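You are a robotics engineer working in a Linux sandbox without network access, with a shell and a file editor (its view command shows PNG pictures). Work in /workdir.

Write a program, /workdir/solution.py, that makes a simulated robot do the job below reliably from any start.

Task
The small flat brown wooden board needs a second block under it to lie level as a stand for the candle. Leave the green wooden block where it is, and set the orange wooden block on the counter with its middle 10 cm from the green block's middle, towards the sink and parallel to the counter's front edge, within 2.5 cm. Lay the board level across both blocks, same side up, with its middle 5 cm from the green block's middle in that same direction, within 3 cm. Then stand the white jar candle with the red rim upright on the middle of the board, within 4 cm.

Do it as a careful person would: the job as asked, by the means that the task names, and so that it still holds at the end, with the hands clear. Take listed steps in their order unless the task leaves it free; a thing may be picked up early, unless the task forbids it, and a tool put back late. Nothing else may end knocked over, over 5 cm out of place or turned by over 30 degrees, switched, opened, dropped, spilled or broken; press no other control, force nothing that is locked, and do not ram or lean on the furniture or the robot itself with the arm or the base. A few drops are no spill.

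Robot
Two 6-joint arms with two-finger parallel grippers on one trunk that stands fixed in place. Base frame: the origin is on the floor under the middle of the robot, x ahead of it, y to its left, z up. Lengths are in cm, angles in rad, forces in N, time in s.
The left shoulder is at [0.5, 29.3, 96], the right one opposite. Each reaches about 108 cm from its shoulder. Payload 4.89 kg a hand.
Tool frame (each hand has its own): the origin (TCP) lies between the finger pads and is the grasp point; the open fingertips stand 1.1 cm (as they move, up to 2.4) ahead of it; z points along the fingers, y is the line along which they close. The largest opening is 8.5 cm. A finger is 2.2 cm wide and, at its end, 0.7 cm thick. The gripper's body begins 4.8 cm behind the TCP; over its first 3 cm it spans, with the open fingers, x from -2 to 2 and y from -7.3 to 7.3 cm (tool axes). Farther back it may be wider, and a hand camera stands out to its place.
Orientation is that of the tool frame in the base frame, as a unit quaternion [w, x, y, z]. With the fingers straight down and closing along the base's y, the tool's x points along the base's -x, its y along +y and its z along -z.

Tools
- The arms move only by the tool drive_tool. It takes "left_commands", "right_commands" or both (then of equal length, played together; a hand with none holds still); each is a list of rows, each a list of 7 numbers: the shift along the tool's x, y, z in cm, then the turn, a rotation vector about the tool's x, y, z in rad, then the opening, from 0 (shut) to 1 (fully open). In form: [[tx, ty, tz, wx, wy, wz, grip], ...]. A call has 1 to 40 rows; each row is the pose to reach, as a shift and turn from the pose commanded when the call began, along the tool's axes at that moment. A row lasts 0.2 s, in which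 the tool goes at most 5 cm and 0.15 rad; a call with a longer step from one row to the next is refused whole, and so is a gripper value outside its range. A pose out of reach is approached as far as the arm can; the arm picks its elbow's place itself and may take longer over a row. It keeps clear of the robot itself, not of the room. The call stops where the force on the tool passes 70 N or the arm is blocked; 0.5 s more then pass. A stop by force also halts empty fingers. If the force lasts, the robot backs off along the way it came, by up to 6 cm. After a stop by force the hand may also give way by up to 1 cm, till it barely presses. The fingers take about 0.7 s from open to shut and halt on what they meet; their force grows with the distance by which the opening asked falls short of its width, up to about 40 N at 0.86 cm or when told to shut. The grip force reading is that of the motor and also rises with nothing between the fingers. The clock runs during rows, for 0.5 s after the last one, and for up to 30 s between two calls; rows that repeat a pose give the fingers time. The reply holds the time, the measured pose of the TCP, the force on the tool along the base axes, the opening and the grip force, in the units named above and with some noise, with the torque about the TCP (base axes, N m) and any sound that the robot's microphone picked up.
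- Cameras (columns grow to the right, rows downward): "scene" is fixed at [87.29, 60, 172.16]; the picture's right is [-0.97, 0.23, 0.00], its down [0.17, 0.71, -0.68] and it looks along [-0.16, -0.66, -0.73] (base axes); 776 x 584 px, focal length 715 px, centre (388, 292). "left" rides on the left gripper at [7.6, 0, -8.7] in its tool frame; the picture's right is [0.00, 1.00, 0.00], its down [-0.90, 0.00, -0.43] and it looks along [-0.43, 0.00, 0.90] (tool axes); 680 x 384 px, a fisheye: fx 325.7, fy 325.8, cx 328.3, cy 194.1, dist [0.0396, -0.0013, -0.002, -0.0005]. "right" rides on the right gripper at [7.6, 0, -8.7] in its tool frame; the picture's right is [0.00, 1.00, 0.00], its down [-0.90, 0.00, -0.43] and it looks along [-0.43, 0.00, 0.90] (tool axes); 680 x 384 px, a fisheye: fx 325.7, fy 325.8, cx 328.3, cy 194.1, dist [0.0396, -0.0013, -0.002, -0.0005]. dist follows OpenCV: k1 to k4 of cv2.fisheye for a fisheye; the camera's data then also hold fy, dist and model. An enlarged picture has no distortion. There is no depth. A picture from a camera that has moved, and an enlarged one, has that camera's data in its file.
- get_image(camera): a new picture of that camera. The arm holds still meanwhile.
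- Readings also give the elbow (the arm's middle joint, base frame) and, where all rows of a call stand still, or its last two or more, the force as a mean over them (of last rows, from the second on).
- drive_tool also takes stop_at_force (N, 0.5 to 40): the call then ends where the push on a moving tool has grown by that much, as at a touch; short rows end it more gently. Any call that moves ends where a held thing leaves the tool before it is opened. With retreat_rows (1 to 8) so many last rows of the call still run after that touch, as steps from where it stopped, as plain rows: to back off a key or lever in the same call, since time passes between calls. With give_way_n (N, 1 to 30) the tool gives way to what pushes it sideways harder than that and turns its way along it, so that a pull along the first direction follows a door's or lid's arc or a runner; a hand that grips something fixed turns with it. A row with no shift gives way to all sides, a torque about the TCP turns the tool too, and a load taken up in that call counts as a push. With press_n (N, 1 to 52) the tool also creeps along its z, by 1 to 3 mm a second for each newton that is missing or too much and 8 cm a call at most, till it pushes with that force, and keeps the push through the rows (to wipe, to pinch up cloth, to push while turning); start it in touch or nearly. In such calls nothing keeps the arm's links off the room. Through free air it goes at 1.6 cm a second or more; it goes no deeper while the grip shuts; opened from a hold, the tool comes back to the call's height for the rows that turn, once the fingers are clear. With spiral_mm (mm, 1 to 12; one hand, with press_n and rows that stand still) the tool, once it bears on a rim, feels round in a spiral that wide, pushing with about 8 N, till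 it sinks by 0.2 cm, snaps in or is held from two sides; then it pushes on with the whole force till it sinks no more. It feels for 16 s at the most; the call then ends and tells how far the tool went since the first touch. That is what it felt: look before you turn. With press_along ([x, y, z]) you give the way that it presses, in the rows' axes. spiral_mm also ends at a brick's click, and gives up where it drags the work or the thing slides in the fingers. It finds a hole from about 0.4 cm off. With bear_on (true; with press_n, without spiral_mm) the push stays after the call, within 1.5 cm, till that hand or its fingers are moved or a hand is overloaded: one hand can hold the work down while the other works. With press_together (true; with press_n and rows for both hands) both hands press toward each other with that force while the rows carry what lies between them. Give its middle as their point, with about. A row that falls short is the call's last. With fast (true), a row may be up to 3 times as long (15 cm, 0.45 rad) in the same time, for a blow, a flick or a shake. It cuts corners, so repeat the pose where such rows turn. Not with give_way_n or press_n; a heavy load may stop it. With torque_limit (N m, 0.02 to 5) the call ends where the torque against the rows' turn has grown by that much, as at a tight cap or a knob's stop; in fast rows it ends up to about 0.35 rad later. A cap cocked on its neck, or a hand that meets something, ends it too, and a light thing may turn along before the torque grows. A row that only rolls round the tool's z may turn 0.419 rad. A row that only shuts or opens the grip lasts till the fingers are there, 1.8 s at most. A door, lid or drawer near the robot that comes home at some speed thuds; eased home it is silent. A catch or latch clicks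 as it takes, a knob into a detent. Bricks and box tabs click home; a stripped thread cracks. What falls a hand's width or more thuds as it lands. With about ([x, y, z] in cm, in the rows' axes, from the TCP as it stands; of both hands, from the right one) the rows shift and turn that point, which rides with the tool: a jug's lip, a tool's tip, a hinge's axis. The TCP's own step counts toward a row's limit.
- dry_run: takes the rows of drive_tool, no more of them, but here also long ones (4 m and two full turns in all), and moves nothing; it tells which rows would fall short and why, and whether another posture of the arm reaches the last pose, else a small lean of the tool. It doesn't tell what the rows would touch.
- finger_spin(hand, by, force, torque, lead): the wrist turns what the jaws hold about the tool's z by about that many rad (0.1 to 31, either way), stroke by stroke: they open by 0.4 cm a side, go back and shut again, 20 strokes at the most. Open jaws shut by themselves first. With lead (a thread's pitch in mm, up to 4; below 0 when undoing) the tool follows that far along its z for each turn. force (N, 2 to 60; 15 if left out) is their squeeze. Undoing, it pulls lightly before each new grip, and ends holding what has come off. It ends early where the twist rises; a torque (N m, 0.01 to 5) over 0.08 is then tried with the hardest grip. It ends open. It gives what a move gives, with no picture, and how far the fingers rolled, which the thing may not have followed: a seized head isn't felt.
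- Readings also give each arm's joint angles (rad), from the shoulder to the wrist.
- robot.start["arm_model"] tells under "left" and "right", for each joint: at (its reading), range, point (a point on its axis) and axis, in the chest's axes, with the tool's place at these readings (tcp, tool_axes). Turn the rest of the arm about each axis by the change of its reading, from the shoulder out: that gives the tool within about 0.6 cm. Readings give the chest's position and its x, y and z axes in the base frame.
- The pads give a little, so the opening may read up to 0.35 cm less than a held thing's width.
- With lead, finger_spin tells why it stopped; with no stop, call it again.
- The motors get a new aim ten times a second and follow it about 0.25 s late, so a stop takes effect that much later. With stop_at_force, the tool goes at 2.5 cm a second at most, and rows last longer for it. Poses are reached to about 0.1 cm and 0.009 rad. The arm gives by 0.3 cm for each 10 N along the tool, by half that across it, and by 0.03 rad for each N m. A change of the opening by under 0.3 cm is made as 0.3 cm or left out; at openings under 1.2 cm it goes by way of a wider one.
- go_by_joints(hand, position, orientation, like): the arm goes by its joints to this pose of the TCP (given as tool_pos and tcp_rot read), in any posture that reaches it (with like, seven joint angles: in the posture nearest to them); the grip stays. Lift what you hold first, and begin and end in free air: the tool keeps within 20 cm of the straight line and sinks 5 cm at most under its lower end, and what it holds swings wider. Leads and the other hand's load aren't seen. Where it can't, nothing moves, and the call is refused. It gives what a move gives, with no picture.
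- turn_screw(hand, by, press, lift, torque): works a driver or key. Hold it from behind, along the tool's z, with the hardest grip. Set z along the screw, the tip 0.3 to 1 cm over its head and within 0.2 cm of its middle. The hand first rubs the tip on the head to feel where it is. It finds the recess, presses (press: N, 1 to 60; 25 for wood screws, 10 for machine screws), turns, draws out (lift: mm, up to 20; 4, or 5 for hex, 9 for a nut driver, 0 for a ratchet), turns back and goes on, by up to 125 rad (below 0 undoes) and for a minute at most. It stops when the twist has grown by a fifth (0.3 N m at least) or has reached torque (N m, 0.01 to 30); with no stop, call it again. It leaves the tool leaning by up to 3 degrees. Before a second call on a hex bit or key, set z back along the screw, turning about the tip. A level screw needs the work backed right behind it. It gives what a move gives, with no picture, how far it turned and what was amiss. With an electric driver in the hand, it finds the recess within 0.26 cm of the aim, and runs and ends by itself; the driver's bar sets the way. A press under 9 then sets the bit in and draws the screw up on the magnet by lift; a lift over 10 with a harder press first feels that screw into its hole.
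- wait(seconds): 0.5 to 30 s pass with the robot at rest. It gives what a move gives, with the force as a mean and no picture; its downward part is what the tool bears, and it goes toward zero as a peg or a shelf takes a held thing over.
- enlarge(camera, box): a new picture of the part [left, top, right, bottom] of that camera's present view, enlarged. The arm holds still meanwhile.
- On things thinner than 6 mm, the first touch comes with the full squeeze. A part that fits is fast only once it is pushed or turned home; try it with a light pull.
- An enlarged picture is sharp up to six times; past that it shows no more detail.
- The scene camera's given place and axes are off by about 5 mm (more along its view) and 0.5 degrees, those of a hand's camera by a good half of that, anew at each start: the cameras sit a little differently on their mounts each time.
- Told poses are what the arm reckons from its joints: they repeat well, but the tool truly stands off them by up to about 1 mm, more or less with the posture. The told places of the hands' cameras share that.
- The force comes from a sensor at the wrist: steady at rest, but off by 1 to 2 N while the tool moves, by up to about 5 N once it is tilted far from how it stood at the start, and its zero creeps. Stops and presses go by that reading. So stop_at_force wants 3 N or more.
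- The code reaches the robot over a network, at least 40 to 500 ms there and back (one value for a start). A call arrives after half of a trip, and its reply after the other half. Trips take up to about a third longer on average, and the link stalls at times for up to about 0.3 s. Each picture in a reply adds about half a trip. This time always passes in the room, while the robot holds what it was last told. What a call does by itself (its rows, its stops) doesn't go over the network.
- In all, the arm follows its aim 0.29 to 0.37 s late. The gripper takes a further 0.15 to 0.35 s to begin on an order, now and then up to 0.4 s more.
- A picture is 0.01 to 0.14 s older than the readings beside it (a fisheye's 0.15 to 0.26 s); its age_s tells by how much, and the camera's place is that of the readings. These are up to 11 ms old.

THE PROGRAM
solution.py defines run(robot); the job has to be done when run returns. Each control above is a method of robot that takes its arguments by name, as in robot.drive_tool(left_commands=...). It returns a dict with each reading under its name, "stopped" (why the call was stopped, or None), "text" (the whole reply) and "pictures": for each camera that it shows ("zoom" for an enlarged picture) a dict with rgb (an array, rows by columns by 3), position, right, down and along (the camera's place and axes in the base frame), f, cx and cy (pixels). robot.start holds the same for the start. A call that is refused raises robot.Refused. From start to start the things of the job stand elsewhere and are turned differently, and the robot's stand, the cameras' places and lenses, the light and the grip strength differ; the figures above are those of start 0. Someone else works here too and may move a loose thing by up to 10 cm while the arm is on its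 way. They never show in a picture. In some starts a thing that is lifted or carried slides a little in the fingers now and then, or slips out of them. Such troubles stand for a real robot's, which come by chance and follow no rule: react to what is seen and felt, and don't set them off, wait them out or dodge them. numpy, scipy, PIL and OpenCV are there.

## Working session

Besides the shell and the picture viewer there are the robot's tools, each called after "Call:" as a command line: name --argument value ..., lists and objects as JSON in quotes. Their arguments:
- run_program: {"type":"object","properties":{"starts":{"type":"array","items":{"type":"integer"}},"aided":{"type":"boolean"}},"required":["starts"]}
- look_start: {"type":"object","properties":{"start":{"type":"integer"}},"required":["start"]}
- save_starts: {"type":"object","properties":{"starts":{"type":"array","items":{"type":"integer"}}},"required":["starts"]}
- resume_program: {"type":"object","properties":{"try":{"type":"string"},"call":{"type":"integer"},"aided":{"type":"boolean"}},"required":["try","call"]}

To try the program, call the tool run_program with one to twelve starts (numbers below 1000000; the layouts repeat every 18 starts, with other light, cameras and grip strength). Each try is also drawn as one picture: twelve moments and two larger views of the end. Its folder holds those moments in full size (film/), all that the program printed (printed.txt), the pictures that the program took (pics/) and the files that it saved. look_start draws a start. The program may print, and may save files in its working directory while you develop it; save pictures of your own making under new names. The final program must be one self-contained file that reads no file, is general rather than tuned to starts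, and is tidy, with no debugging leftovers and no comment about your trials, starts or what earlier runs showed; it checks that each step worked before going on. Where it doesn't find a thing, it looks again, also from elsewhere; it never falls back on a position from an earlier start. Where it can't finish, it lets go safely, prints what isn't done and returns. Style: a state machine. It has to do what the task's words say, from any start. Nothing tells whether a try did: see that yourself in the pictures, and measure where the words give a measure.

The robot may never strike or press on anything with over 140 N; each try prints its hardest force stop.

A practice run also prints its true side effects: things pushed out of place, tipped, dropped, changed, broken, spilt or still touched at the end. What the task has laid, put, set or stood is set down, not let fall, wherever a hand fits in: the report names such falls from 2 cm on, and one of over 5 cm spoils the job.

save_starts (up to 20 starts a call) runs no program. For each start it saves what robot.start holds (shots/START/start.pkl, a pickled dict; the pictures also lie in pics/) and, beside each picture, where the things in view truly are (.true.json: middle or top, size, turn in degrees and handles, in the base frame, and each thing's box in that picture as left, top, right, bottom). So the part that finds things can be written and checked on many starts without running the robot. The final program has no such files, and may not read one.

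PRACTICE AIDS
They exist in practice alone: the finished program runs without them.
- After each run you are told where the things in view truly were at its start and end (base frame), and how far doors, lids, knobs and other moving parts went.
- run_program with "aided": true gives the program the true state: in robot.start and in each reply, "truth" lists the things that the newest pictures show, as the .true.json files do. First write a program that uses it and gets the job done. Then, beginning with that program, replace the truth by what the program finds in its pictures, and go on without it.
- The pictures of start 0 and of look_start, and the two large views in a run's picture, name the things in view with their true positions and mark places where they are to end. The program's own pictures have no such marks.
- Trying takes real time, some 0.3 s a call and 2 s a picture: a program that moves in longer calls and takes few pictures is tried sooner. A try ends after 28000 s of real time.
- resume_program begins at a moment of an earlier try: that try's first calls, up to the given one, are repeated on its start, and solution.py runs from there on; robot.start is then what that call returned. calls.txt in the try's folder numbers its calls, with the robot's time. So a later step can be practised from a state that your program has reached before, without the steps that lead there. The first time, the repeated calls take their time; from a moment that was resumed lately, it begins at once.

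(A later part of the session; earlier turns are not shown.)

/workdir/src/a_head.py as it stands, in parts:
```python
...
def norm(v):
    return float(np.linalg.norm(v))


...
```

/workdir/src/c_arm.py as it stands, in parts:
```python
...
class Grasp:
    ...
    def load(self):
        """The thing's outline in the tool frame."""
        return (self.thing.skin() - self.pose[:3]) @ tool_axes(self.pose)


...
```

View /workdir/runs/021_start2011/film.png

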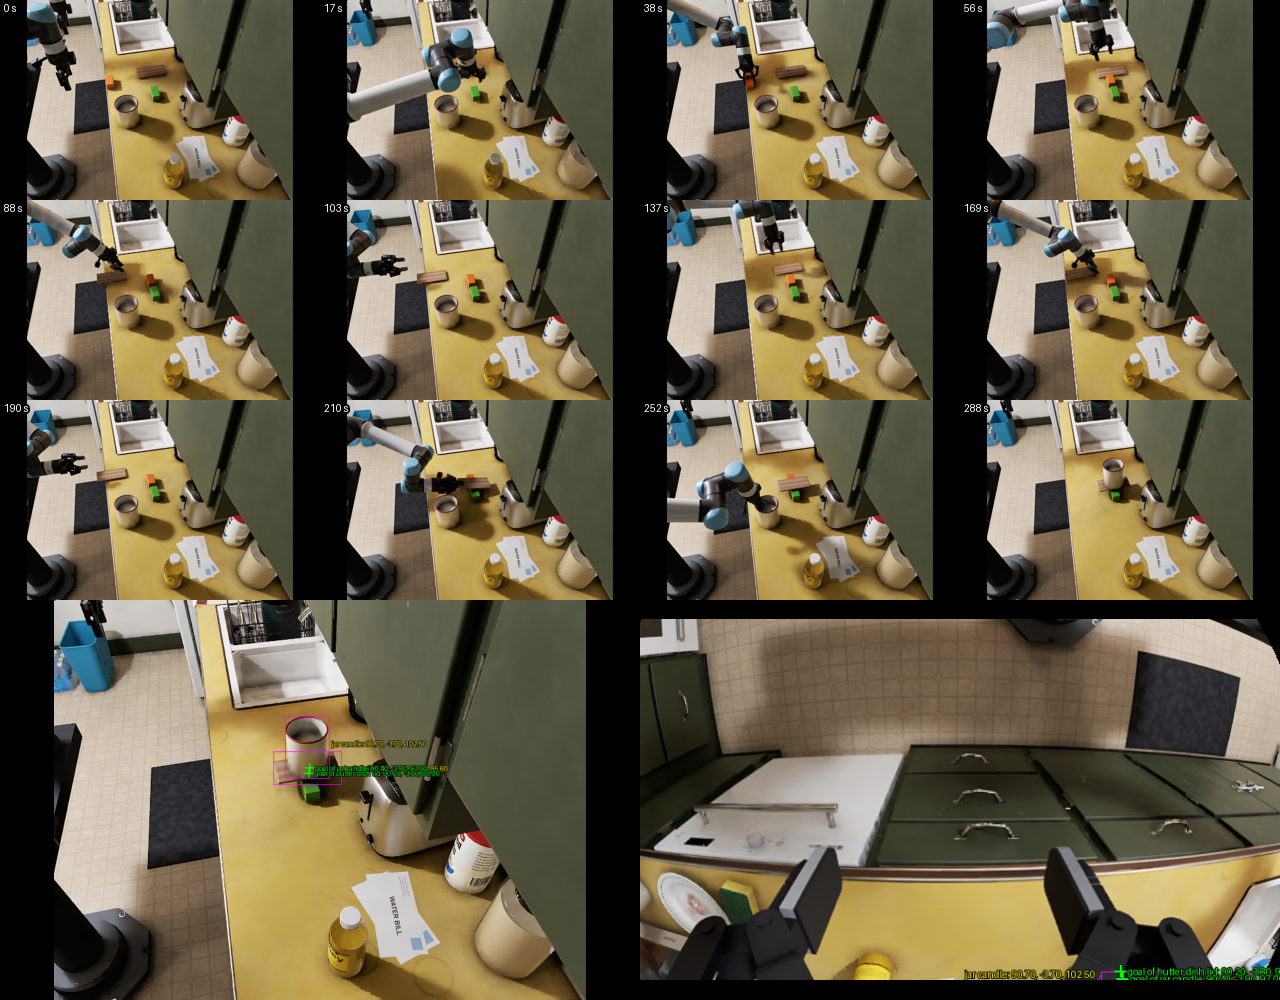

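Call:
run_program --starts '[2012,2013,2014,2015,2016,2017,2018,2019,2020,2021,2022,2023]'

```text
start 2012: the program ran to its end; ended at 226 s after 87 calls; force stops 0; side effects: none; picture: runs/022_start2012/film.png
truly, at the start (base frame, cm): building brick middle [74.4, -0.8, 93.0], turned -90.0 degrees; toaster counter top [86.0, -20.0, 91.0], turned -90.0 degrees; butter dish lid middle [85.4, 25.7, 91.6], turned 0.0 degrees; jar candle middle [70.0, -29.1, 97.2], turned -119.0 degrees
truly, at the end (base frame, cm): building brick middle [91.2, 11.2, 93.0], turned -90.0 degrees; toaster counter top [86.0, -20.0, 91.0], turned -90.0 degrees; butter dish lid middle [91.1, 6.2, 95.6], turned 0.0 degrees; jar candle middle [91.3, 6.3, 102.5], turned -118.0 degrees
truly, parts that move: cutlery drawer slides from 0 (shut) to 450 (open) mm: 0 at the start, 0 to 0 on the way, 0 at the end; toaster lever slides from 0 (shut) to 76 (open) mm: -0 at the start, -0 to -0 on the way, -0 at the end; toaster browning dial turns from 0 (shut) to 250 (open) degrees: 100 at the start, 100 to 100 on the way, 100 at the end; toaster cancel button slides from 0 (shut) to 2 (open) mm: -0 at the start, -0 to -0 on the way, -0 at the end; sink tap turns from 0 (shut) to 70 (open) degrees: 0 at the start, 0 to 0 on the way, 0 at the end; tap spout turns from -75 (shut) to 60 (open) degrees: -42 at the start, -42 to -42 on the way, -42 at the end; utensil drawer slides from 0 (shut) to 450 (open) mm: 0 at the start, 0 to 0 on the way, 0 at the end
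The job is done.

start 2013: the program ran to its end; ended at 217 s after 84 calls; force stops 0; side effects: none; picture: runs/022_start2013/film.png
truly, at the start (base frame, cm): building brick middle [71.8, -1.5, 93.0], turned -90.0 degrees; toaster counter top [86.0, -10.0, 91.0], turned -90.0 degrees; butter dish lid middle [82.2, 30.4, 91.6], turned 0.0 degrees; jar candle middle [74.4, -15.3, 97.2], turned 132.0 degrees
truly, at the end (base frame, cm): building brick middle [85.9, 9.5, 93.0], turned -90.0 degrees; toaster counter top [86.0, -10.0, 91.0], turned -90.0 degrees; butter dish lid middle [86.0, 4.5, 95.6], turned 0.0 degrees; jar candle middle [85.6, 4.9, 102.5], turned 136.0 degrees
truly, parts that move: toaster cancel button slides from 0 (shut) to 2 (open) mm: -0 at the start, -0 to -0 on the way, -0 at the end; toaster browning dial turns from 0 (shut) to 250 (open) degrees: 100 at the start, 100 to 100 on the way, 100 at the end; toaster lever slides from 0 (shut) to 76 (open) mm: -0 at the start, -0 to -0 on the way, -0 at the end; cutlery drawer slides from 0 (shut) to 450 (open) mm: 0 at the start, 0 to 0 on the way, 0 at the end; utensil drawer slides from 0 (shut) to 450 (open) mm: 0 at the start, 0 to 0 on the way, 0 at the end; sink tap turns from 0 (shut) to 70 (open) degrees: 0 at the start, 0 to 0 on the way, 0 at the end; tap spout turns from -75 (shut) to 60 (open) degrees: -42 at the start, -42 to -42 on the way, -42 at the end
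The job is done.

start 2014: the program ran to its end; ended at 187 s after 85 calls; force stops 0; side effects: none; picture: runs/022_start2014/film.png
truly, at the start (base frame, cm): building brick middle [84.7, -4.8, 93.0], turned -90.0 degrees; toaster counter top [81.0, -15.0, 91.0], turned -90.0 degrees; butter dish lid middle [80.7, 24.4, 91.6], turned 0.0 degrees; jar candle middle [72.1, -30.6, 97.2], turned 115.0 degrees; building brick middle [73.7, 3.4, 93.0], turned -90.0 degrees
truly, at the end (base frame, cm): building brick middle [73.7, 13.3, 93.0], turned -90.0 degrees; toaster counter top [81.0, -15.0, 91.0], turned -90.0 degrees; butter dish lid middle [73.7, 8.8, 95.6], turned 0.0 degrees; jar candle middle [74.1, 8.7, 102.5], turned 118.0 degrees
truly, parts that move: toaster cancel button slides from 0 (shut) to 2 (open) mm: -0 at the start, -0 to -0 on the way, -0 at the end; toaster browning dial turns from 0 (shut) to 250 (open) degrees: 100 at the start, 100 to 100 on the way, 100 at the end; cutlery drawer slides from 0 (shut) to 450 (open) mm: 0 at the start, 0 to 0 on the way, 0 at the end; toaster lever slides from 0 (shut) to 76 (open) mm: -0 at the start, -0 to -0 on the way, -0 at the end; utensil drawer slides from 0 (shut) to 450 (open) mm: 0 at the start, 0 to 0 on the way, 0 at the end; sink tap turns from 0 (shut) to 70 (open) degrees: 0 at the start, 0 to 0 on the way, 0 at the end; tap spout turns from -75 (shut) to 60 (open) degrees: -42 at the start, -42 to -42 on the way, -42 at the end
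The job is done.

start 2015: the program ran to its end; ended at 204 s after 85 calls; force stops 0; side effects: none; picture: runs/022_start2015/film.png
truly, at the start (base frame, cm): building brick middle [70.1, -17.8, 93.0], turned -90.0 degrees; toaster counter top [81.0, -20.0, 91.0], turned -90.0 degrees; butter dish lid middle [71.5, 24.1, 91.6], turned 0.0 degrees; jar candle middle [66.4, -40.0, 97.2], turned 64.0 degrees
truly, at the end (base frame, cm): building brick middle [90.3, 1.9, 93.0], turned -90.0 degrees; toaster counter top [81.0, -20.0, 91.0], turned -90.0 degrees; butter dish lid middle [90.1, -3.6, 95.6], turned 1.0 degrees; jar candle middle [90.7, -3.4, 102.5], turned 60.0 degrees
truly, parts that move: toaster cancel button slides from 0 (shut) to 2 (open) mm: -0 at the start, -0 to -0 on the way, -0 at the end; toaster lever slides from 0 (shut) to 76 (open) mm: -0 at the start, -0 to -0 on the way, -0 at the end; toaster browning dial turns from 0 (shut) to 250 (open) degrees: 100 at the start, 100 to 100 on the way, 100 at the end; cutlery drawer slides from 0 (shut) to 450 (open) mm: 0 at the start, 0 to 0 on the way, 0 at the end; utensil drawer slides from 0 (shut) to 450 (open) mm: 0 at the start, 0 to 0 on the way, 0 at the end; sink tap turns from 0 (shut) to 70 (open) degrees: 0 at the start, 0 to 0 on the way, 0 at the end; tap spout turns from -75 (shut) to 60 (open) degrees: -42 at the start, -42 to -42 on the way, -42 at the end; sink lamp switch turns from -25 (shut) to 25 (open) degrees: 25 at the start, 25 to 25 on the way, 25 at the end
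The job is done.

start 2016: the program ran to its end; ended at 199 s after 85 calls; force stops 0; side effects: none; picture: runs/022_start2016/film.png
truly, at the start (base frame, cm): building brick middle [74.5, -25.5, 93.0], turned -90.0 degrees; toaster counter top [91.0, -20.0, 91.0], turned -90.0 degrees; butter dish lid middle [90.9, 13.9, 91.6], turned 0.0 degrees; jar candle middle [89.7, -44.7, 97.2], turned -102.0 degrees
truly, at the end (base frame, cm): building brick middle [88.6, -3.3, 93.0], turned -90.0 degrees; toaster counter top [91.0, -20.0, 91.0], turned -90.0 degrees; butter dish lid middle [88.4, -8.3, 95.6], turned 0.0 degrees; jar candle middle [88.6, -8.4, 102.5], turned -102.0 degrees
truly, parts that move: toaster browning dial turns from 0 (shut) to 250 (open) degrees: 100 at the start, 100 to 100 on the way, 100 at the end; toaster lever slides from 0 (shut) to 76 (open) mm: -0 at the start, -0 to -0 on the way, -0 at the end; utensil drawer slides from 0 (shut) to 450 (open) mm: 0 at the start, 0 to 0 on the way, 0 at the end; cutlery drawer slides from 0 (shut) to 450 (open) mm: 0 at the start, 0 to 0 on the way, 0 at the end; toaster cancel button slides from 0 (shut) to 2 (open) mm: -0 at the start, -0 to -0 on the way, -0 at the end; sink tap turns from 0 (shut) to 70 (open) degrees: 0 at the start, 0 to 0 on the way, 0 at the end; pull-out bread board slides from 0 (shut) to 360 (open) mm: 0 at the start, 0 to 0 on the way, 0 at the end
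The job is done.

start 2017: the program ran to its end; ended at 187 s after 85 calls; force stops 0; side effects: none; picture: runs/022_start2017/film.png
truly, at the start (base frame, cm): building brick middle [68.0, -5.2, 93.0], turned -90.0 degrees; toaster counter top [86.0, -20.0, 91.0], turned -90.0 degrees; butter dish lid middle [76.1, 24.2, 91.6], turned 0.0 degrees; jar candle middle [78.8, -36.3, 97.2], turned 161.0 degrees
truly, at the end (base frame, cm): building brick middle [78.3, 1.8, 93.0], turned -90.0 degrees; toaster counter top [86.0, -20.0, 91.0], turned -90.0 degrees; butter dish lid middle [78.5, -3.1, 95.6], turned 0.0 degrees; jar candle middle [79.4, -2.7, 102.5], turned 171.0 degrees
truly, parts that move: toaster browning dial turns from 0 (shut) to 250 (open) degrees: 100 at the start, 100 to 100 on the way, 100 at the end; toaster lever slides from 0 (shut) to 76 (open) mm: -0 at the start, -0 to -0 on the way, -0 at the end; cutlery drawer slides from 0 (shut) to 450 (open) mm: 0 at the start, 0 to 0 on the way, 0 at the end; utensil drawer slides from 0 (shut) to 450 (open) mm: 0 at the start, 0 to 0 on the way, 0 at the end; sink tap turns from 0 (shut) to 70 (open) degrees: 0 at the start, 0 to 0 on the way, 0 at the end; tap spout turns from -75 (shut) to 60 (open) degrees: -42 at the start, -42 to -42 on the way, -42 at the end; toaster cancel button slides from 0 (shut) to 2 (open) mm: -0 at the start, -0 to -0 on the way, -0 at the end
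The job is done.

start 2018: the program ran to its end; ended at 257 s after 107 calls; force stops 0; side effects: none; picture: runs/022_start2018/film.png
truly, at the start (base frame, cm): building brick middle [79.3, -37.1, 93.0], turned -90.0 degrees; toaster counter top [86.0, -20.0, 91.0], turned -90.0 degrees; butter dish lid middle [74.4, 25.3, 91.6], turned 0.0 degrees; jar candle middle [89.7, -23.3, 97.2], turned 162.0 degrees
truly, at the end (base frame, cm): building brick middle [100.0, -0.2, 93.0], turned -90.0 degrees; toaster counter top [86.0, -20.0, 91.0], turned -90.0 degrees; butter dish lid middle [99.8, -5.3, 95.6], turned 0.0 degrees; jar candle middle [99.8, -5.4, 102.5], turned -177.0 degrees
truly, parts that move: toaster cancel button slides from 0 (shut) to 2 (open) mm: -0 at the start, -0 to -0 on the way, -0 at the end; toaster lever slides from 0 (shut) to 76 (open) mm: -0 at the start, -0 to -0 on the way, -0 at the end; toaster browning dial turns from 0 (shut) to 250 (open) degrees: 100 at the start, 100 to 100 on the way, 100 at the end; cutlery drawer slides from 0 (shut) to 450 (open) mm: 0 at the start, 0 to 0 on the way, 0 at the end; utensil drawer slides from 0 (shut) to 450 (open) mm: 0 at the start, 0 to 0 on the way, 0 at the end; sink tap turns from 0 (shut) to 70 (open) degrees: 0 at the start, 0 to 0 on the way, 0 at the end; tap spout turns from -75 (shut) to 60 (open) degrees: -42 at the start, -42 to -42 on the way, -42 at the end; sink lamp switch turns from -25 (shut) to 25 (open) degrees: 25 at the start, 25 to 25 on the way, 25 at the end
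The job is done.

start 2019: the program ran to its end; ended at 251 s after 104 calls; force stops 0; side effects: none; picture: runs/022_start2019/film.png
truly, at the start (base frame, cm): building brick middle [80.4, -11.4, 93.0], turned -90.0 degrees; toaster counter top [86.0, -15.0, 91.0], turned -90.0 degrees; butter dish lid middle [95.1, 19.2, 91.6], turned 0.0 degrees; jar candle middle [84.9, -31.8, 97.2], turned 23.0 degrees; building brick middle [76.3, 0.0, 93.0], turned -90.0 degrees
truly, at the end (base frame, cm): building brick middle [76.1, 9.9, 93.0], turned -90.0 degrees; toaster counter top [86.0, -15.0, 91.0], turned -90.0 degrees; butter dish lid middle [76.1, 5.3, 95.6], turned 1.0 degrees; jar candle middle [76.3, 5.0, 102.5], turned 47.0 degrees
truly, parts that move: toaster browning dial turns from 0 (shut) to 250 (open) degrees: 100 at the start, 100 to 100 on the way, 100 at the end; toaster lever slides from 0 (shut) to 76 (open) mm: -0 at the start, -0 to -0 on the way, -0 at the end; cutlery drawer slides from 0 (shut) to 450 (open) mm: 0 at the start, 0 to 0 on the way, 0 at the end; utensil drawer slides from 0 (shut) to 450 (open) mm: 0 at the start, 0 to 0 on the way, 0 at the end; toaster cancel button slides from 0 (shut) to 2 (open) mm: -0 at the start, -0 to -0 on the way, -0 at the end; sink tap turns from 0 (shut) to 70 (open) degrees: 0 at the start, 0 to 0 on the way, 0 at the end; tap spout turns from -75 (shut) to 60 (open) degrees: -42 at the start, -42 to -42 on the way, -42 at the end; sink lamp switch turns from -25 (shut) to 25 (open) degrees: 25 at the start, 25 to 25 on the way, 25 at the end
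The job is done.

start 2020: the program ran to its end; ended at 186 s after 85 calls; force stops 0; side effects: none; picture: runs/022_start2020/film.png
truly, at the start (base frame, cm): building brick middle [66.5, -2.1, 93.0], turned -90.0 degrees; toaster counter top [86.0, -20.0, 91.0], turned -90.0 degrees; butter dish lid middle [94.1, 22.5, 91.6], turned 0.0 degrees; jar candle middle [74.7, -39.1, 97.2], turned -116.0 degrees
truly, at the end (base frame, cm): building brick middle [88.5, -13.3, 93.0], turned -90.0 degrees; toaster counter top [86.0, -20.0, 91.0], turned -90.0 degrees; butter dish lid middle [89.0, -17.8, 95.6], turned -5.0 degrees; jar candle middle [88.7, -18.2, 102.5], turned -91.0 degrees
truly, parts that move: toaster browning dial turns from 0 (shut) to 250 (open) degrees: 100 at the start, 100 to 100 on the way, 100 at the end; toaster lever slides from 0 (shut) to 76 (open) mm: -0 at the start, -0 to -0 on the way, -0 at the end; utensil drawer slides from 0 (shut) to 450 (open) mm: 0 at the start, 0 to 0 on the way, 0 at the end; toaster cancel button slides from 0 (shut) to 2 (open) mm: -0 at the start, -0 to -0 on the way, -0 at the end; cutlery drawer slides from 0 (shut) to 450 (open) mm: 0 at the start, 0 to 0 on the way, 0 at the end; sink tap turns from 0 (shut) to 70 (open) degrees: 0 at the start, 0 to 0 on the way, 0 at the end; tap spout turns from -75 (shut) to 60 (open) degrees: -42 at the start, -42 to -42 on the way, -42 at the end
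The job is done.

start 2021: the program ran to its end; ended at 211 s after 96 calls; force stops 0; side effects: none; picture: runs/022_start2021/film.png
truly, at the start (base frame, cm): building brick middle [72.7, 12.5, 93.0], turned -90.0 degrees; toaster counter top [86.0, -15.0, 91.0], turned -90.0 degrees; butter dish lid middle [80.8, 30.0, 91.6], turned 0.0 degrees; jar candle middle [75.0, -38.1, 97.2], turned -88.0 degrees
truly, at the end (base frame, cm): building brick middle [83.3, -2.0, 93.0], turned -90.0 degrees; toaster counter top [86.0, -15.0, 91.0], turned -90.0 degrees; butter dish lid middle [83.4, -6.6, 95.6], turned 2.0 degrees; jar candle middle [84.0, -6.7, 102.5], turned -60.0 degrees
truly, parts that move: toaster browning dial turns from 0 (shut) to 250 (open) degrees: 100 at the start, 100 to 100 on the way, 100 at the end; toaster lever slides from 0 (shut) to 76 (open) mm: -0 at the start, -0 to -0 on the way, -0 at the end; utensil drawer slides from 0 (shut) to 450 (open) mm: 0 at the start, 0 to 0 on the way, 0 at the end; cutlery drawer slides from 0 (shut) to 450 (open) mm: 0 at the start, 0 to 0 on the way, 0 at the end; toaster cancel button slides from 0 (shut) to 2 (open) mm: -0 at the start, -0 to -0 on the way, -0 at the end; sink tap turns from 0 (shut) to 70 (open) degrees: 0 at the start, 0 to 0 on the way, 0 at the end; tap spout turns from -75 (shut) to 60 (open) degrees: -42 at the start, -42 to -42 on the way, -42 at the end
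The job is done.

start 2022: the program ran to its end; ended at 219 s after 90 calls; force stops 0; side effects: none; picture: runs/022_start2022/film.png
truly, at the start (base frame, cm): building brick middle [73.4, -9.7, 93.0], turned -90.0 degrees; toaster counter top [86.0, -10.0, 91.0], turned -90.0 degrees; butter dish lid middle [97.8, 31.2, 91.6], turned 0.0 degrees; jar candle middle [91.1, -12.7, 97.2], turned -75.0 degrees
truly, at the end (base frame, cm): building brick middle [87.4, 18.4, 93.0], turned -89.0 degrees; toaster counter top [86.0, -10.0, 91.0], turned -90.0 degrees; butter dish lid middle [87.1, 13.4, 95.6], turned 2.0 degrees; jar candle middle [88.3, 13.2, 102.5], turned -74.0 degrees
truly, parts that move: toaster browning dial turns from 0 (shut) to 250 (open) degrees: 100 at the start, 100 to 100 on the way, 100 at the end; cutlery drawer slides from 0 (shut) to 450 (open) mm: 0 at the start, 0 to 0 on the way, 0 at the end; toaster lever slides from 0 (shut) to 76 (open) mm: -0 at the start, -0 to -0 on the way, -0 at the end; toaster cancel button slides from 0 (shut) to 2 (open) mm: -0 at the start, -0 to -0 on the way, -0 at the end; utensil drawer slides from 0 (shut) to 450 (open) mm: 0 at the start, 0 to 0 on the way, 0 at the end; sink tap turns from 0 (shut) to 70 (open) degrees: 0 at the start, 0 to 0 on the way, 0 at the end; tap spout turns from -75 (shut) to 60 (open) degrees: -42 at the start, -42 to -42 on the way, -42 at the end; sink lamp switch turns from -25 (shut) to 25 (open) degrees: 25 at the start, 25 to 25 on the way, 25 at the end
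The job is done.

start 2023: the program ran to its end; ended at 247 s after 114 calls; force stops 0; side effects: none; picture: runs/022_start2023/film.png
truly, at the start (base frame, cm): building brick middle [71.0, -24.1, 93.0], turned -90.0 degrees; toaster counter top [81.0, -15.0, 91.0], turned -90.0 degrees; butter dish lid middle [83.4, 20.1, 91.6], turned 0.0 degrees; jar candle middle [69.7, -41.6, 97.2], turned 161.0 degrees; building brick middle [70.8, -3.0, 93.0], turned -90.0 degrees
truly, at the end (base frame, cm): building brick middle [71.0, 7.1, 93.0], turned -90.0 degrees; toaster counter top [81.0, -15.0, 91.0], turned -90.0 degrees; butter dish lid middle [70.6, 2.2, 95.6], turned 0.0 degrees; jar candle middle [71.5, 2.1, 102.5], turned 172.0 degrees
truly, parts that move: toaster cancel button slides from 0 (shut) to 2 (open) mm: -0 at the start, -0 to -0 on the way, -0 at the end; toaster browning dial turns from 0 (shut) to 250 (open) degrees: 100 at the start, 100 to 100 on the way, 100 at the end; toaster lever slides from 0 (shut) to 76 (open) mm: -0 at the start, -0 to -0 on the way, -0 at the end; cutlery drawer slides from 0 (shut) to 450 (open) mm: 0 at the start, 0 to 0 on the way, 0 at the end; utensil drawer slides from 0 (shut) to 450 (open) mm: 0 at the start, 0 to 0 on the way, 0 at the end; sink tap turns from 0 (shut) to 70 (open) degrees: 0 at the start, 0 to 0 on the way, 0 at the end; tap spout turns from -75 (shut) to 60 (open) degrees: -42 at the start, -42 to -42 on the way, -42 at the end
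The job is done.
```

```bash
cd /workdir && ls runs/022_start2023 runs/022_start2023/film | head -40; cat runs/022_start2023/printed.txt; grep -l "truly" -r runs/022_start2023 | head; ls shots/0 shots/0/pics; for f in runs/0{19,20,21,22}_*/printed.txt; do n=$(grep -vc "The job is done" $f); [ $n -gt 0 ] && echo $f && cat $f; done
```

```text
runs/022_start2023:
calls.txt
film
film.png
pics
printed.txt
solution.py

runs/022_start2023/film:
00_0s.png
01_11s.png
02_27s.png
03_49s.png
04_69s.png
05_90s.png
06_116s.png
07_132s.png
08_148s.png
09_186s.png
10_218s.png
11_247s.png
The job is done.
shots/0:
pics
start.pkl

shots/0/pics:
000_left.json
000_left.png
000_left.true.json
000_right.json
000_right.png
000_right.true.json
000_scene.json
000_scene.png
000_scene.true.json
runs/019_start1002/printed.txt
lay_board: the board is sliding out of the fingers
The job is done.
runs/019_start1004/printed.txt
lay_board: the board is not in the fingers
The job is done.
runs/021_start2002/printed.txt
lay_board: the board is sliding out of the fingers
The job is done.
runs/021_start2011/printed.txt
lay_board: the board is not in the fingers
The job is done.
```

```bash
cd /workdir && cat > dev/verify.py <<'E'
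import json, glob, numpy as np
# start: orange xy (or None when hidden), board xyz, candle xyz  -- the reported true end places
R={1012:((88.4,-12.5),(88.2,-17.9),(88.8,-17.9)),1013:((83.0,-2.5),(82.7,-6.9),(83.0,-6.8)),1014:((88.1,18.5),(88.1,13.5),(88.3,13.9)),
1015:((70.8,6.8),(70.6,2.5),(71.4,2.2)),1016:((79.8,4.7),(80.3,.5),(80.1,.1)),1017:(None,(83.6,-1.0),(83.7,-1.1)),1018:((87.8,1.3),(87.5,-3.4),(88.5,-3.2)),
1019:((78.1,-6.9),(78.0,-11.3),(78.5,-11.2)),1020:((74.4,-5.0),(74.2,-9.9),(75.2,-10.3)),1021:((89.9,1.3),(90.3,-3.6),(90.2,-3.5)),
1022:((91.5,11.1),(90.9,6.0),(91.2,5.8)),1023:((85.2,9.4),(85.0,4.0),(85.2,4.6)),
2000:((100.2,-.5),(99.9,-5.2),(100.4,-4.2)),2001:((76.1,9.5),(76.1,5.0),(76.1,5.0)),2002:((88.7,-13.2),(88.6,-17.9),(89.1,-17.5)),
2003:((83.1,-2.4),(83.3,-7.2),(83.2,-7.2)),2004:((87.9,18.3),(87.7,13.4),(87.7,13.7)),2005:((70.6,6.4),(70.7,1.9),(71.0,1.9)),
2006:((80.0,5.1),(79.8,.1),(80.3,.3)),2007:((83.7,3.3),(83.4,-1.9),(83.8,-2.0)),2008:(None,(88.2,-3.2),(88.2,-3.3)),
2009:((77.9,-6.5),(77.8,-11.4),(78.0,-11.4)),2010:((74.5,-5.3),(74.3,-10.2),(74.6,-9.9)),2011:((90.0,1.7),(90.4,-3.9),(90.7,-3.7)),
2012:((91.2,11.2),(91.1,6.2),(91.3,6.3)),2013:((85.9,9.5),(86.0,4.5),(85.6,4.9)),2014:((73.7,13.3),(73.7,8.8),(74.1,8.7)),
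2015:((90.3,1.9),(90.1,-3.6),(90.7,-3.4)),2016:((88.6,-3.3),(88.4,-8.3),(88.6,-8.4)),2017:((78.3,1.8),(78.5,-3.1),(79.4,-2.7)),
2018:((100.0,-.2),(99.8,-5.3),(99.8,-5.4)),2019:((76.1,9.9),(76.1,5.3),(76.3,5.0)),2020:((88.5,-13.3),(89.0,-17.8),(88.7,-18.2)),
2021:((83.3,-2.0),(83.4,-6.6),(84.0,-6.7)),2022:((87.4,18.4),(87.1,13.4),(88.3,13.2)),2023:((71.0,7.1),(70.6,2.2),(71.5,2.1))}
def items(s):
    for f in glob.glob(f'shots/{s}/pics/*.true.json'):
        d=json.load(open(f))
        yield from (d if isinstance(d,list) else d.get('things',d))
print(next(items(0)))
E
python dev/verify.py; head -c 1500 shots/0/pics/000_scene.true.json; ls dev
```

```text
{'name': 'building brick', 'centre': [74.5, -25.5, 93.0], 'size': [8.0, 4.0, 4.0], 'yaw': -90.0, 'tilt': 0, 'foot_top_z': [91.0, 95.0], 'box': [329, 212, 363, 264]}
{"time_s": 0.0, "things": [{"name": "building brick", "centre": [74.5, -25.5, 93.0], "size": [8.0, 4.0, 4.0], "yaw": -90.0, "tilt": 0, "foot_top_z": [91.0, 95.0], "box": [329, 212, 363, 264]}, {"name": "toaster counter", "top": [91.0, -20.0, 91.0], "size": [90.0, 38.0], "yaw": -90.0}, {"name": "butter dish lid", "centre": [90.9, 13.9, 91.6], "size": [17.4, 8.9, 1.3], "yaw": 0.0, "tilt": 0, "foot_top_z": [91.0, 92.3], "box": [205, 431, 353, 524]}, {"name": "jar candle", "centre": [89.7, -44.7, 97.2], "size": [10.8, 10.8, 12.5], "yaw": -102.0, "tilt": 0, "foot_top_z": [91.0, 103.5], "box": [197, 110, 272, 207]}]}base.py
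debug.py
e1.py
e2.py
e3.py
e4.py
edit.py
fake.py
lg.sh
mont.py
runs.py
seq.sh
sum.sh
t2.py
t3.py
t4.py
tarm.py
tbias.py
tcand.py
tgrip.py
trad.py
tvis.py
util.py
verify.py
vmask.py
x_candle.py
x_drag.py
x_nudge.py
```

```bash
cd /workdir && sed -i '$d' dev/verify.py && cat >> dev/verify.py <<'E'
green={}
for L in range(18):
    orange=None; pts=set()
    for s in range(L,58,18):
        for t in items(s):
            if t['name']=='building brick': pts.add(tuple(t['centre'][:2]))
    green[L]=pts
known={0:(88.5,-13.3)}
worst=np.zeros(3)
for s,(o,b,c) in R.items():
    b,c=np.array(b),np.array(c)
    g=min(green[s%18],key=lambda p:np.linalg.norm(b-np.add(p,(0,5))))
    eb=np.linalg.norm(b-np.add(g,(0,5)))
    listed=eb<3
    eo=np.linalg.norm(np.subtract(o,np.add(g,(0,10)))) if o and listed else np.nan
    rel=np.linalg.norm(np.subtract(o,b)-(0,5)) if o else np.nan
    print(s,s%18,g if listed else 'green not listed', round(eo,1), round(eb,1) if listed else None, round(np.linalg.norm(c-b),1), 'orange-board rel',round(rel,1))
E
python dev/verify.py
```

```text
1012 4 (88.6, -23.0) 0.5 0.4 0.6 orange-board rel 0.4
1013 5 (83.2, -12.0) 0.5 0.5 0.3 orange-board rel 0.7
1014 6 (88.1, 8.3) 0.2 0.2 0.4 orange-board rel 0.0
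1015 7 (70.8, -3.0) 0.2 0.5 0.9 orange-board rel 0.7
1016 8 (79.9, -5.0) 0.3 0.6 0.4 orange-board rel 0.9
1017 9 green not listed nan None 0.1 orange-board rel nan
1018 10 (87.6, -8.6) 0.2 0.2 1.0 orange-board rel 0.4
1019 11 (78.0, -16.6) 0.3 0.3 0.5 orange-board rel 0.6
1020 12 (74.4, -14.9) 0.1 0.2 1.1 orange-board rel 0.2
1021 13 green not listed nan None 0.1 orange-board rel 0.4
1022 14 green not listed nan None 0.4 orange-board rel 0.6
1023 15 (85.3, -1.0) 0.4 0.3 0.6 orange-board rel 0.4
2000 2 green not listed nan None 1.1 orange-board rel 0.4
2001 3 (76.3, 0.0) 0.5 0.2 0.0 orange-board rel 0.5
2002 4 (88.6, -23.0) 0.2 0.1 0.6 orange-board rel 0.3
2003 5 (83.2, -12.0) 0.4 0.2 0.1 orange-board rel 0.3
2004 6 (88.1, 8.3) 0.2 0.4 0.3 orange-board rel 0.2
2005 7 (70.8, -3.0) 0.6 0.1 0.3 orange-board rel 0.5
2006 8 (79.9, -5.0) 0.1 0.1 0.5 orange-board rel 0.2
2007 9 green not listed nan None 0.4 orange-board rel 0.4
2008 10 (87.6, -8.6) nan 0.7 0.1 orange-board rel nan
2009 11 (78.0, -16.6) 0.1 0.3 0.2 orange-board rel 0.1
2010 12 (74.4, -14.9) 0.4 0.3 0.4 orange-board rel 0.2
2011 13 green not listed nan None 0.4 orange-board rel 0.7
2012 14 green not listed nan None 0.2 orange-board rel 0.1
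2013 15 (85.3, -1.0) 0.8 0.9 0.6 orange-board rel 0.1
2014 16 (73.7, 3.4) 0.1 0.4 0.4 orange-board rel 0.5
2015 17 green not listed nan None 0.6 orange-board rel 0.5
2016 0 (88.7, -13.3) 0.1 0.3 0.2 orange-board rel 0.2
2017 1 (78.4, -8.1) 0.1 0.1 1.0 orange-board rel 0.2
2018 2 green not listed nan None 0.1 orange-board rel 0.2
2019 3 (76.3, 0.0) 0.2 0.4 0.4 orange-board rel 0.4
2020 4 (88.6, -23.0) 0.3 0.4 0.5 orange-board rel 0.7
2021 5 (83.2, -12.0) 0.1 0.4 0.6 orange-board rel 0.4
2022 6 (88.1, 8.3) 0.7 1.0 1.2 orange-board rel 0.3
2023 7 (70.8, -3.0) 0.2 0.3 0.9 orange-board rel 0.4
```

```bash
cd /workdir && python - <<'E'
from PIL import Image
ims=[Image.open(f'runs/{r}/film.png').convert('RGB').crop((0,600,1280,1000)) for r in ('022_start2018','022_start2015','021_start2008')]
out=Image.new('RGB',(1280,1200))
for i,im in enumerate(ims): out.paste(im,(0,400*i))
out.save('pics/ends_check.png')
E
grep -ho '"name": "goal[^}]*}' -r shots/2/pics shots/17/pics shots/20/pics shots/35/pics | head; ls runs | grep -E "start(2|17|20|35|38|53|110|128|146|164)$" | tail
```

```text
011_start17
011_start2
012_start17
012_start2
016_start17
016_start2
017_start110
018_start128
018_start146
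018_start164
```

View /workdir/pics/ends_check.png

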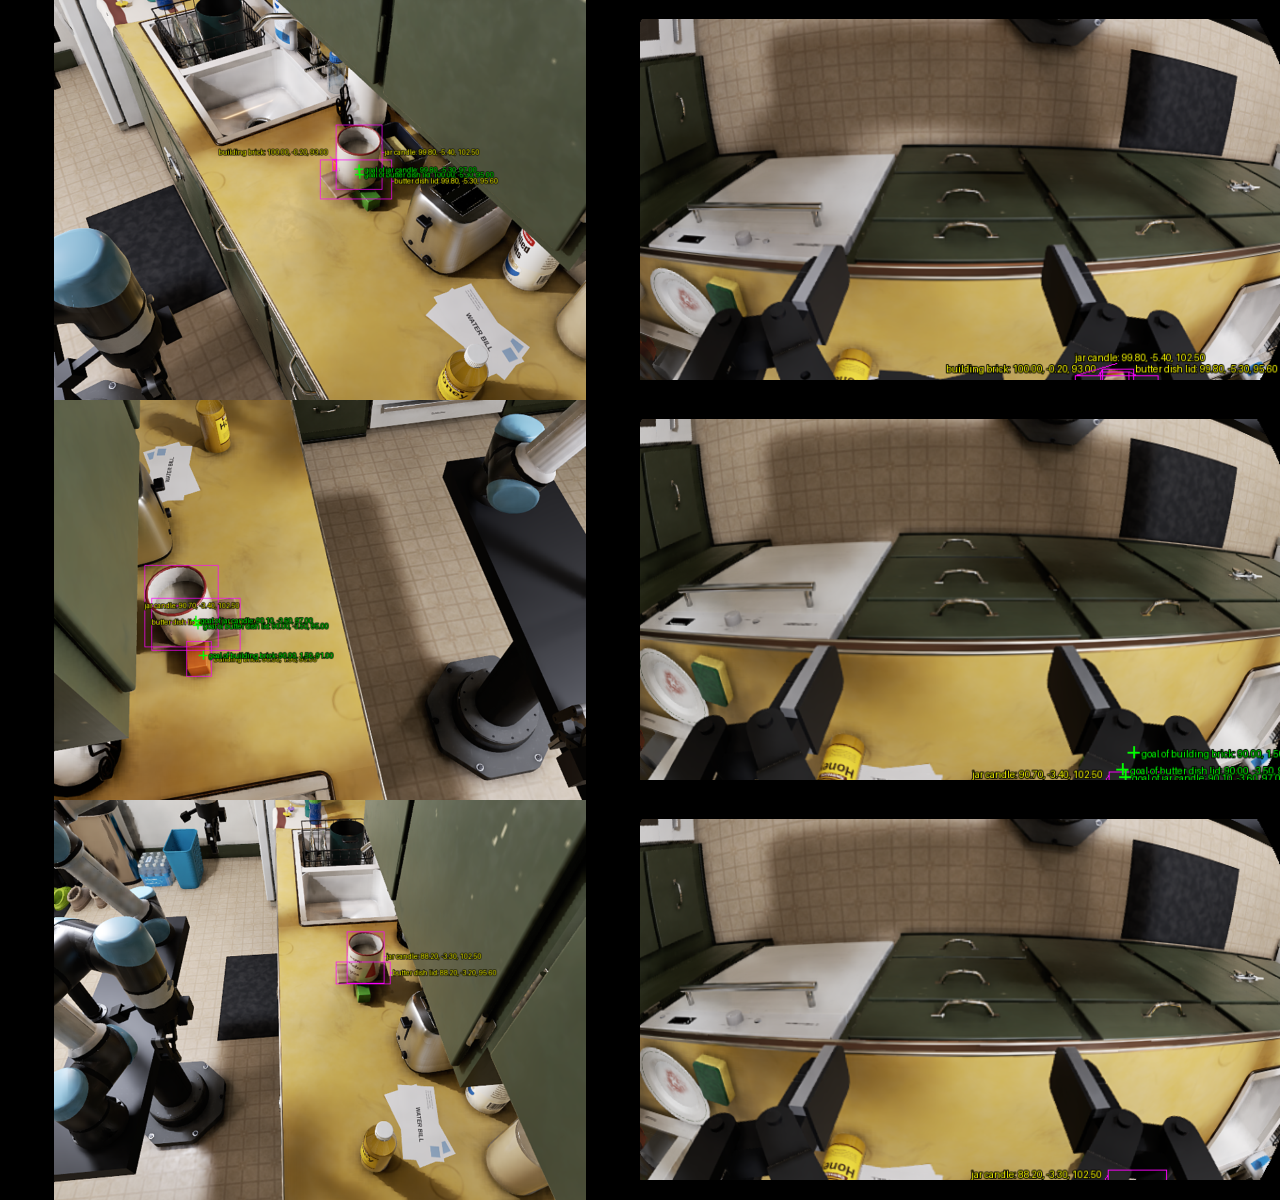

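View /workdir/runs/021_start2008/film.png

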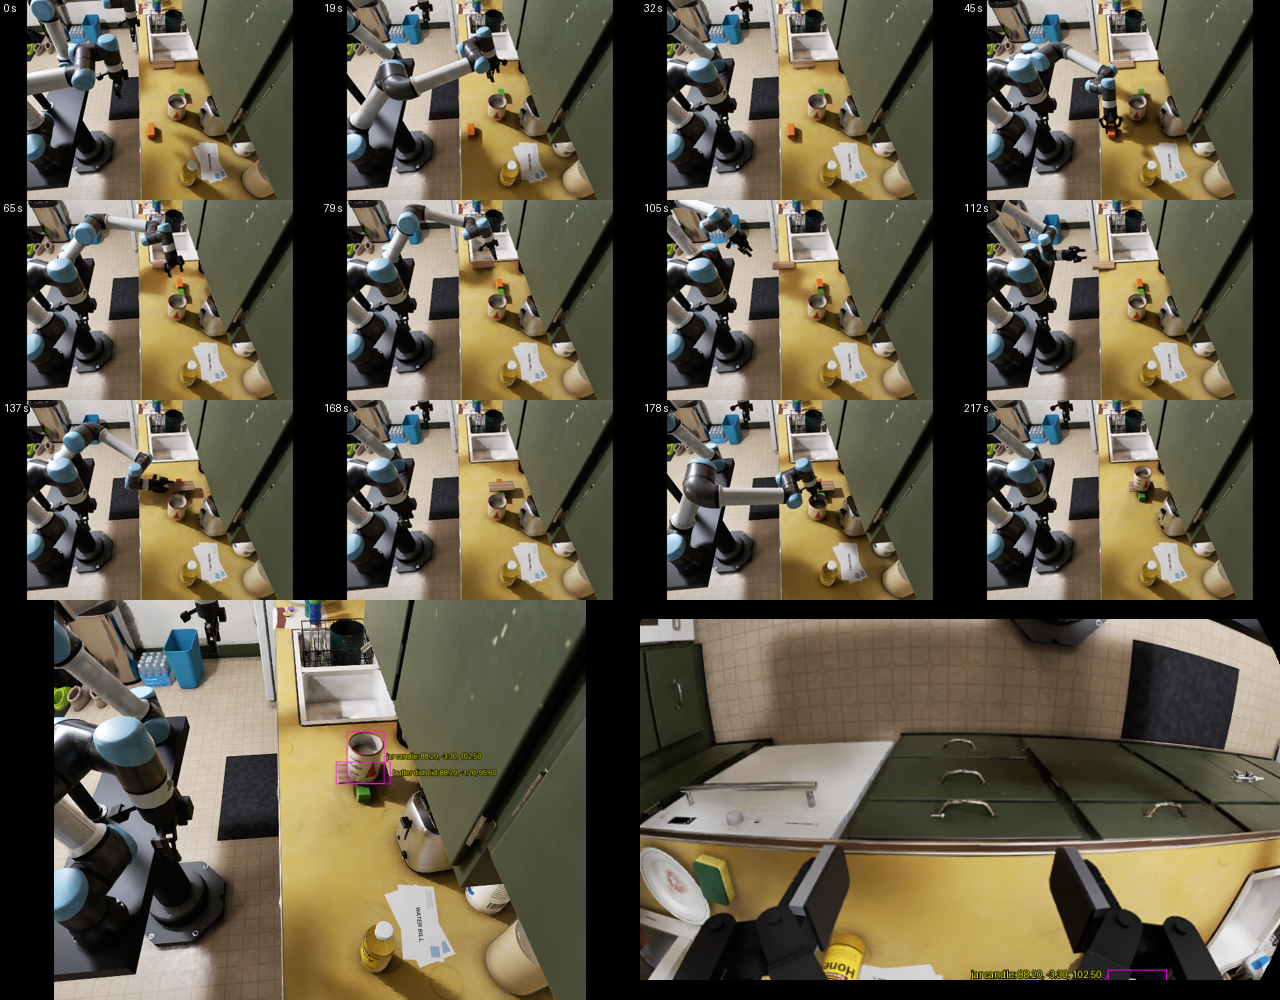

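```bash
cd /workdir && cmp solution.py runs/022_start2023/solution.py && echo identical; grep -nE "open\(|truth|pickle|imwrite|\.save|debug|start [0-9]" solution.py
```

```text
identical
```

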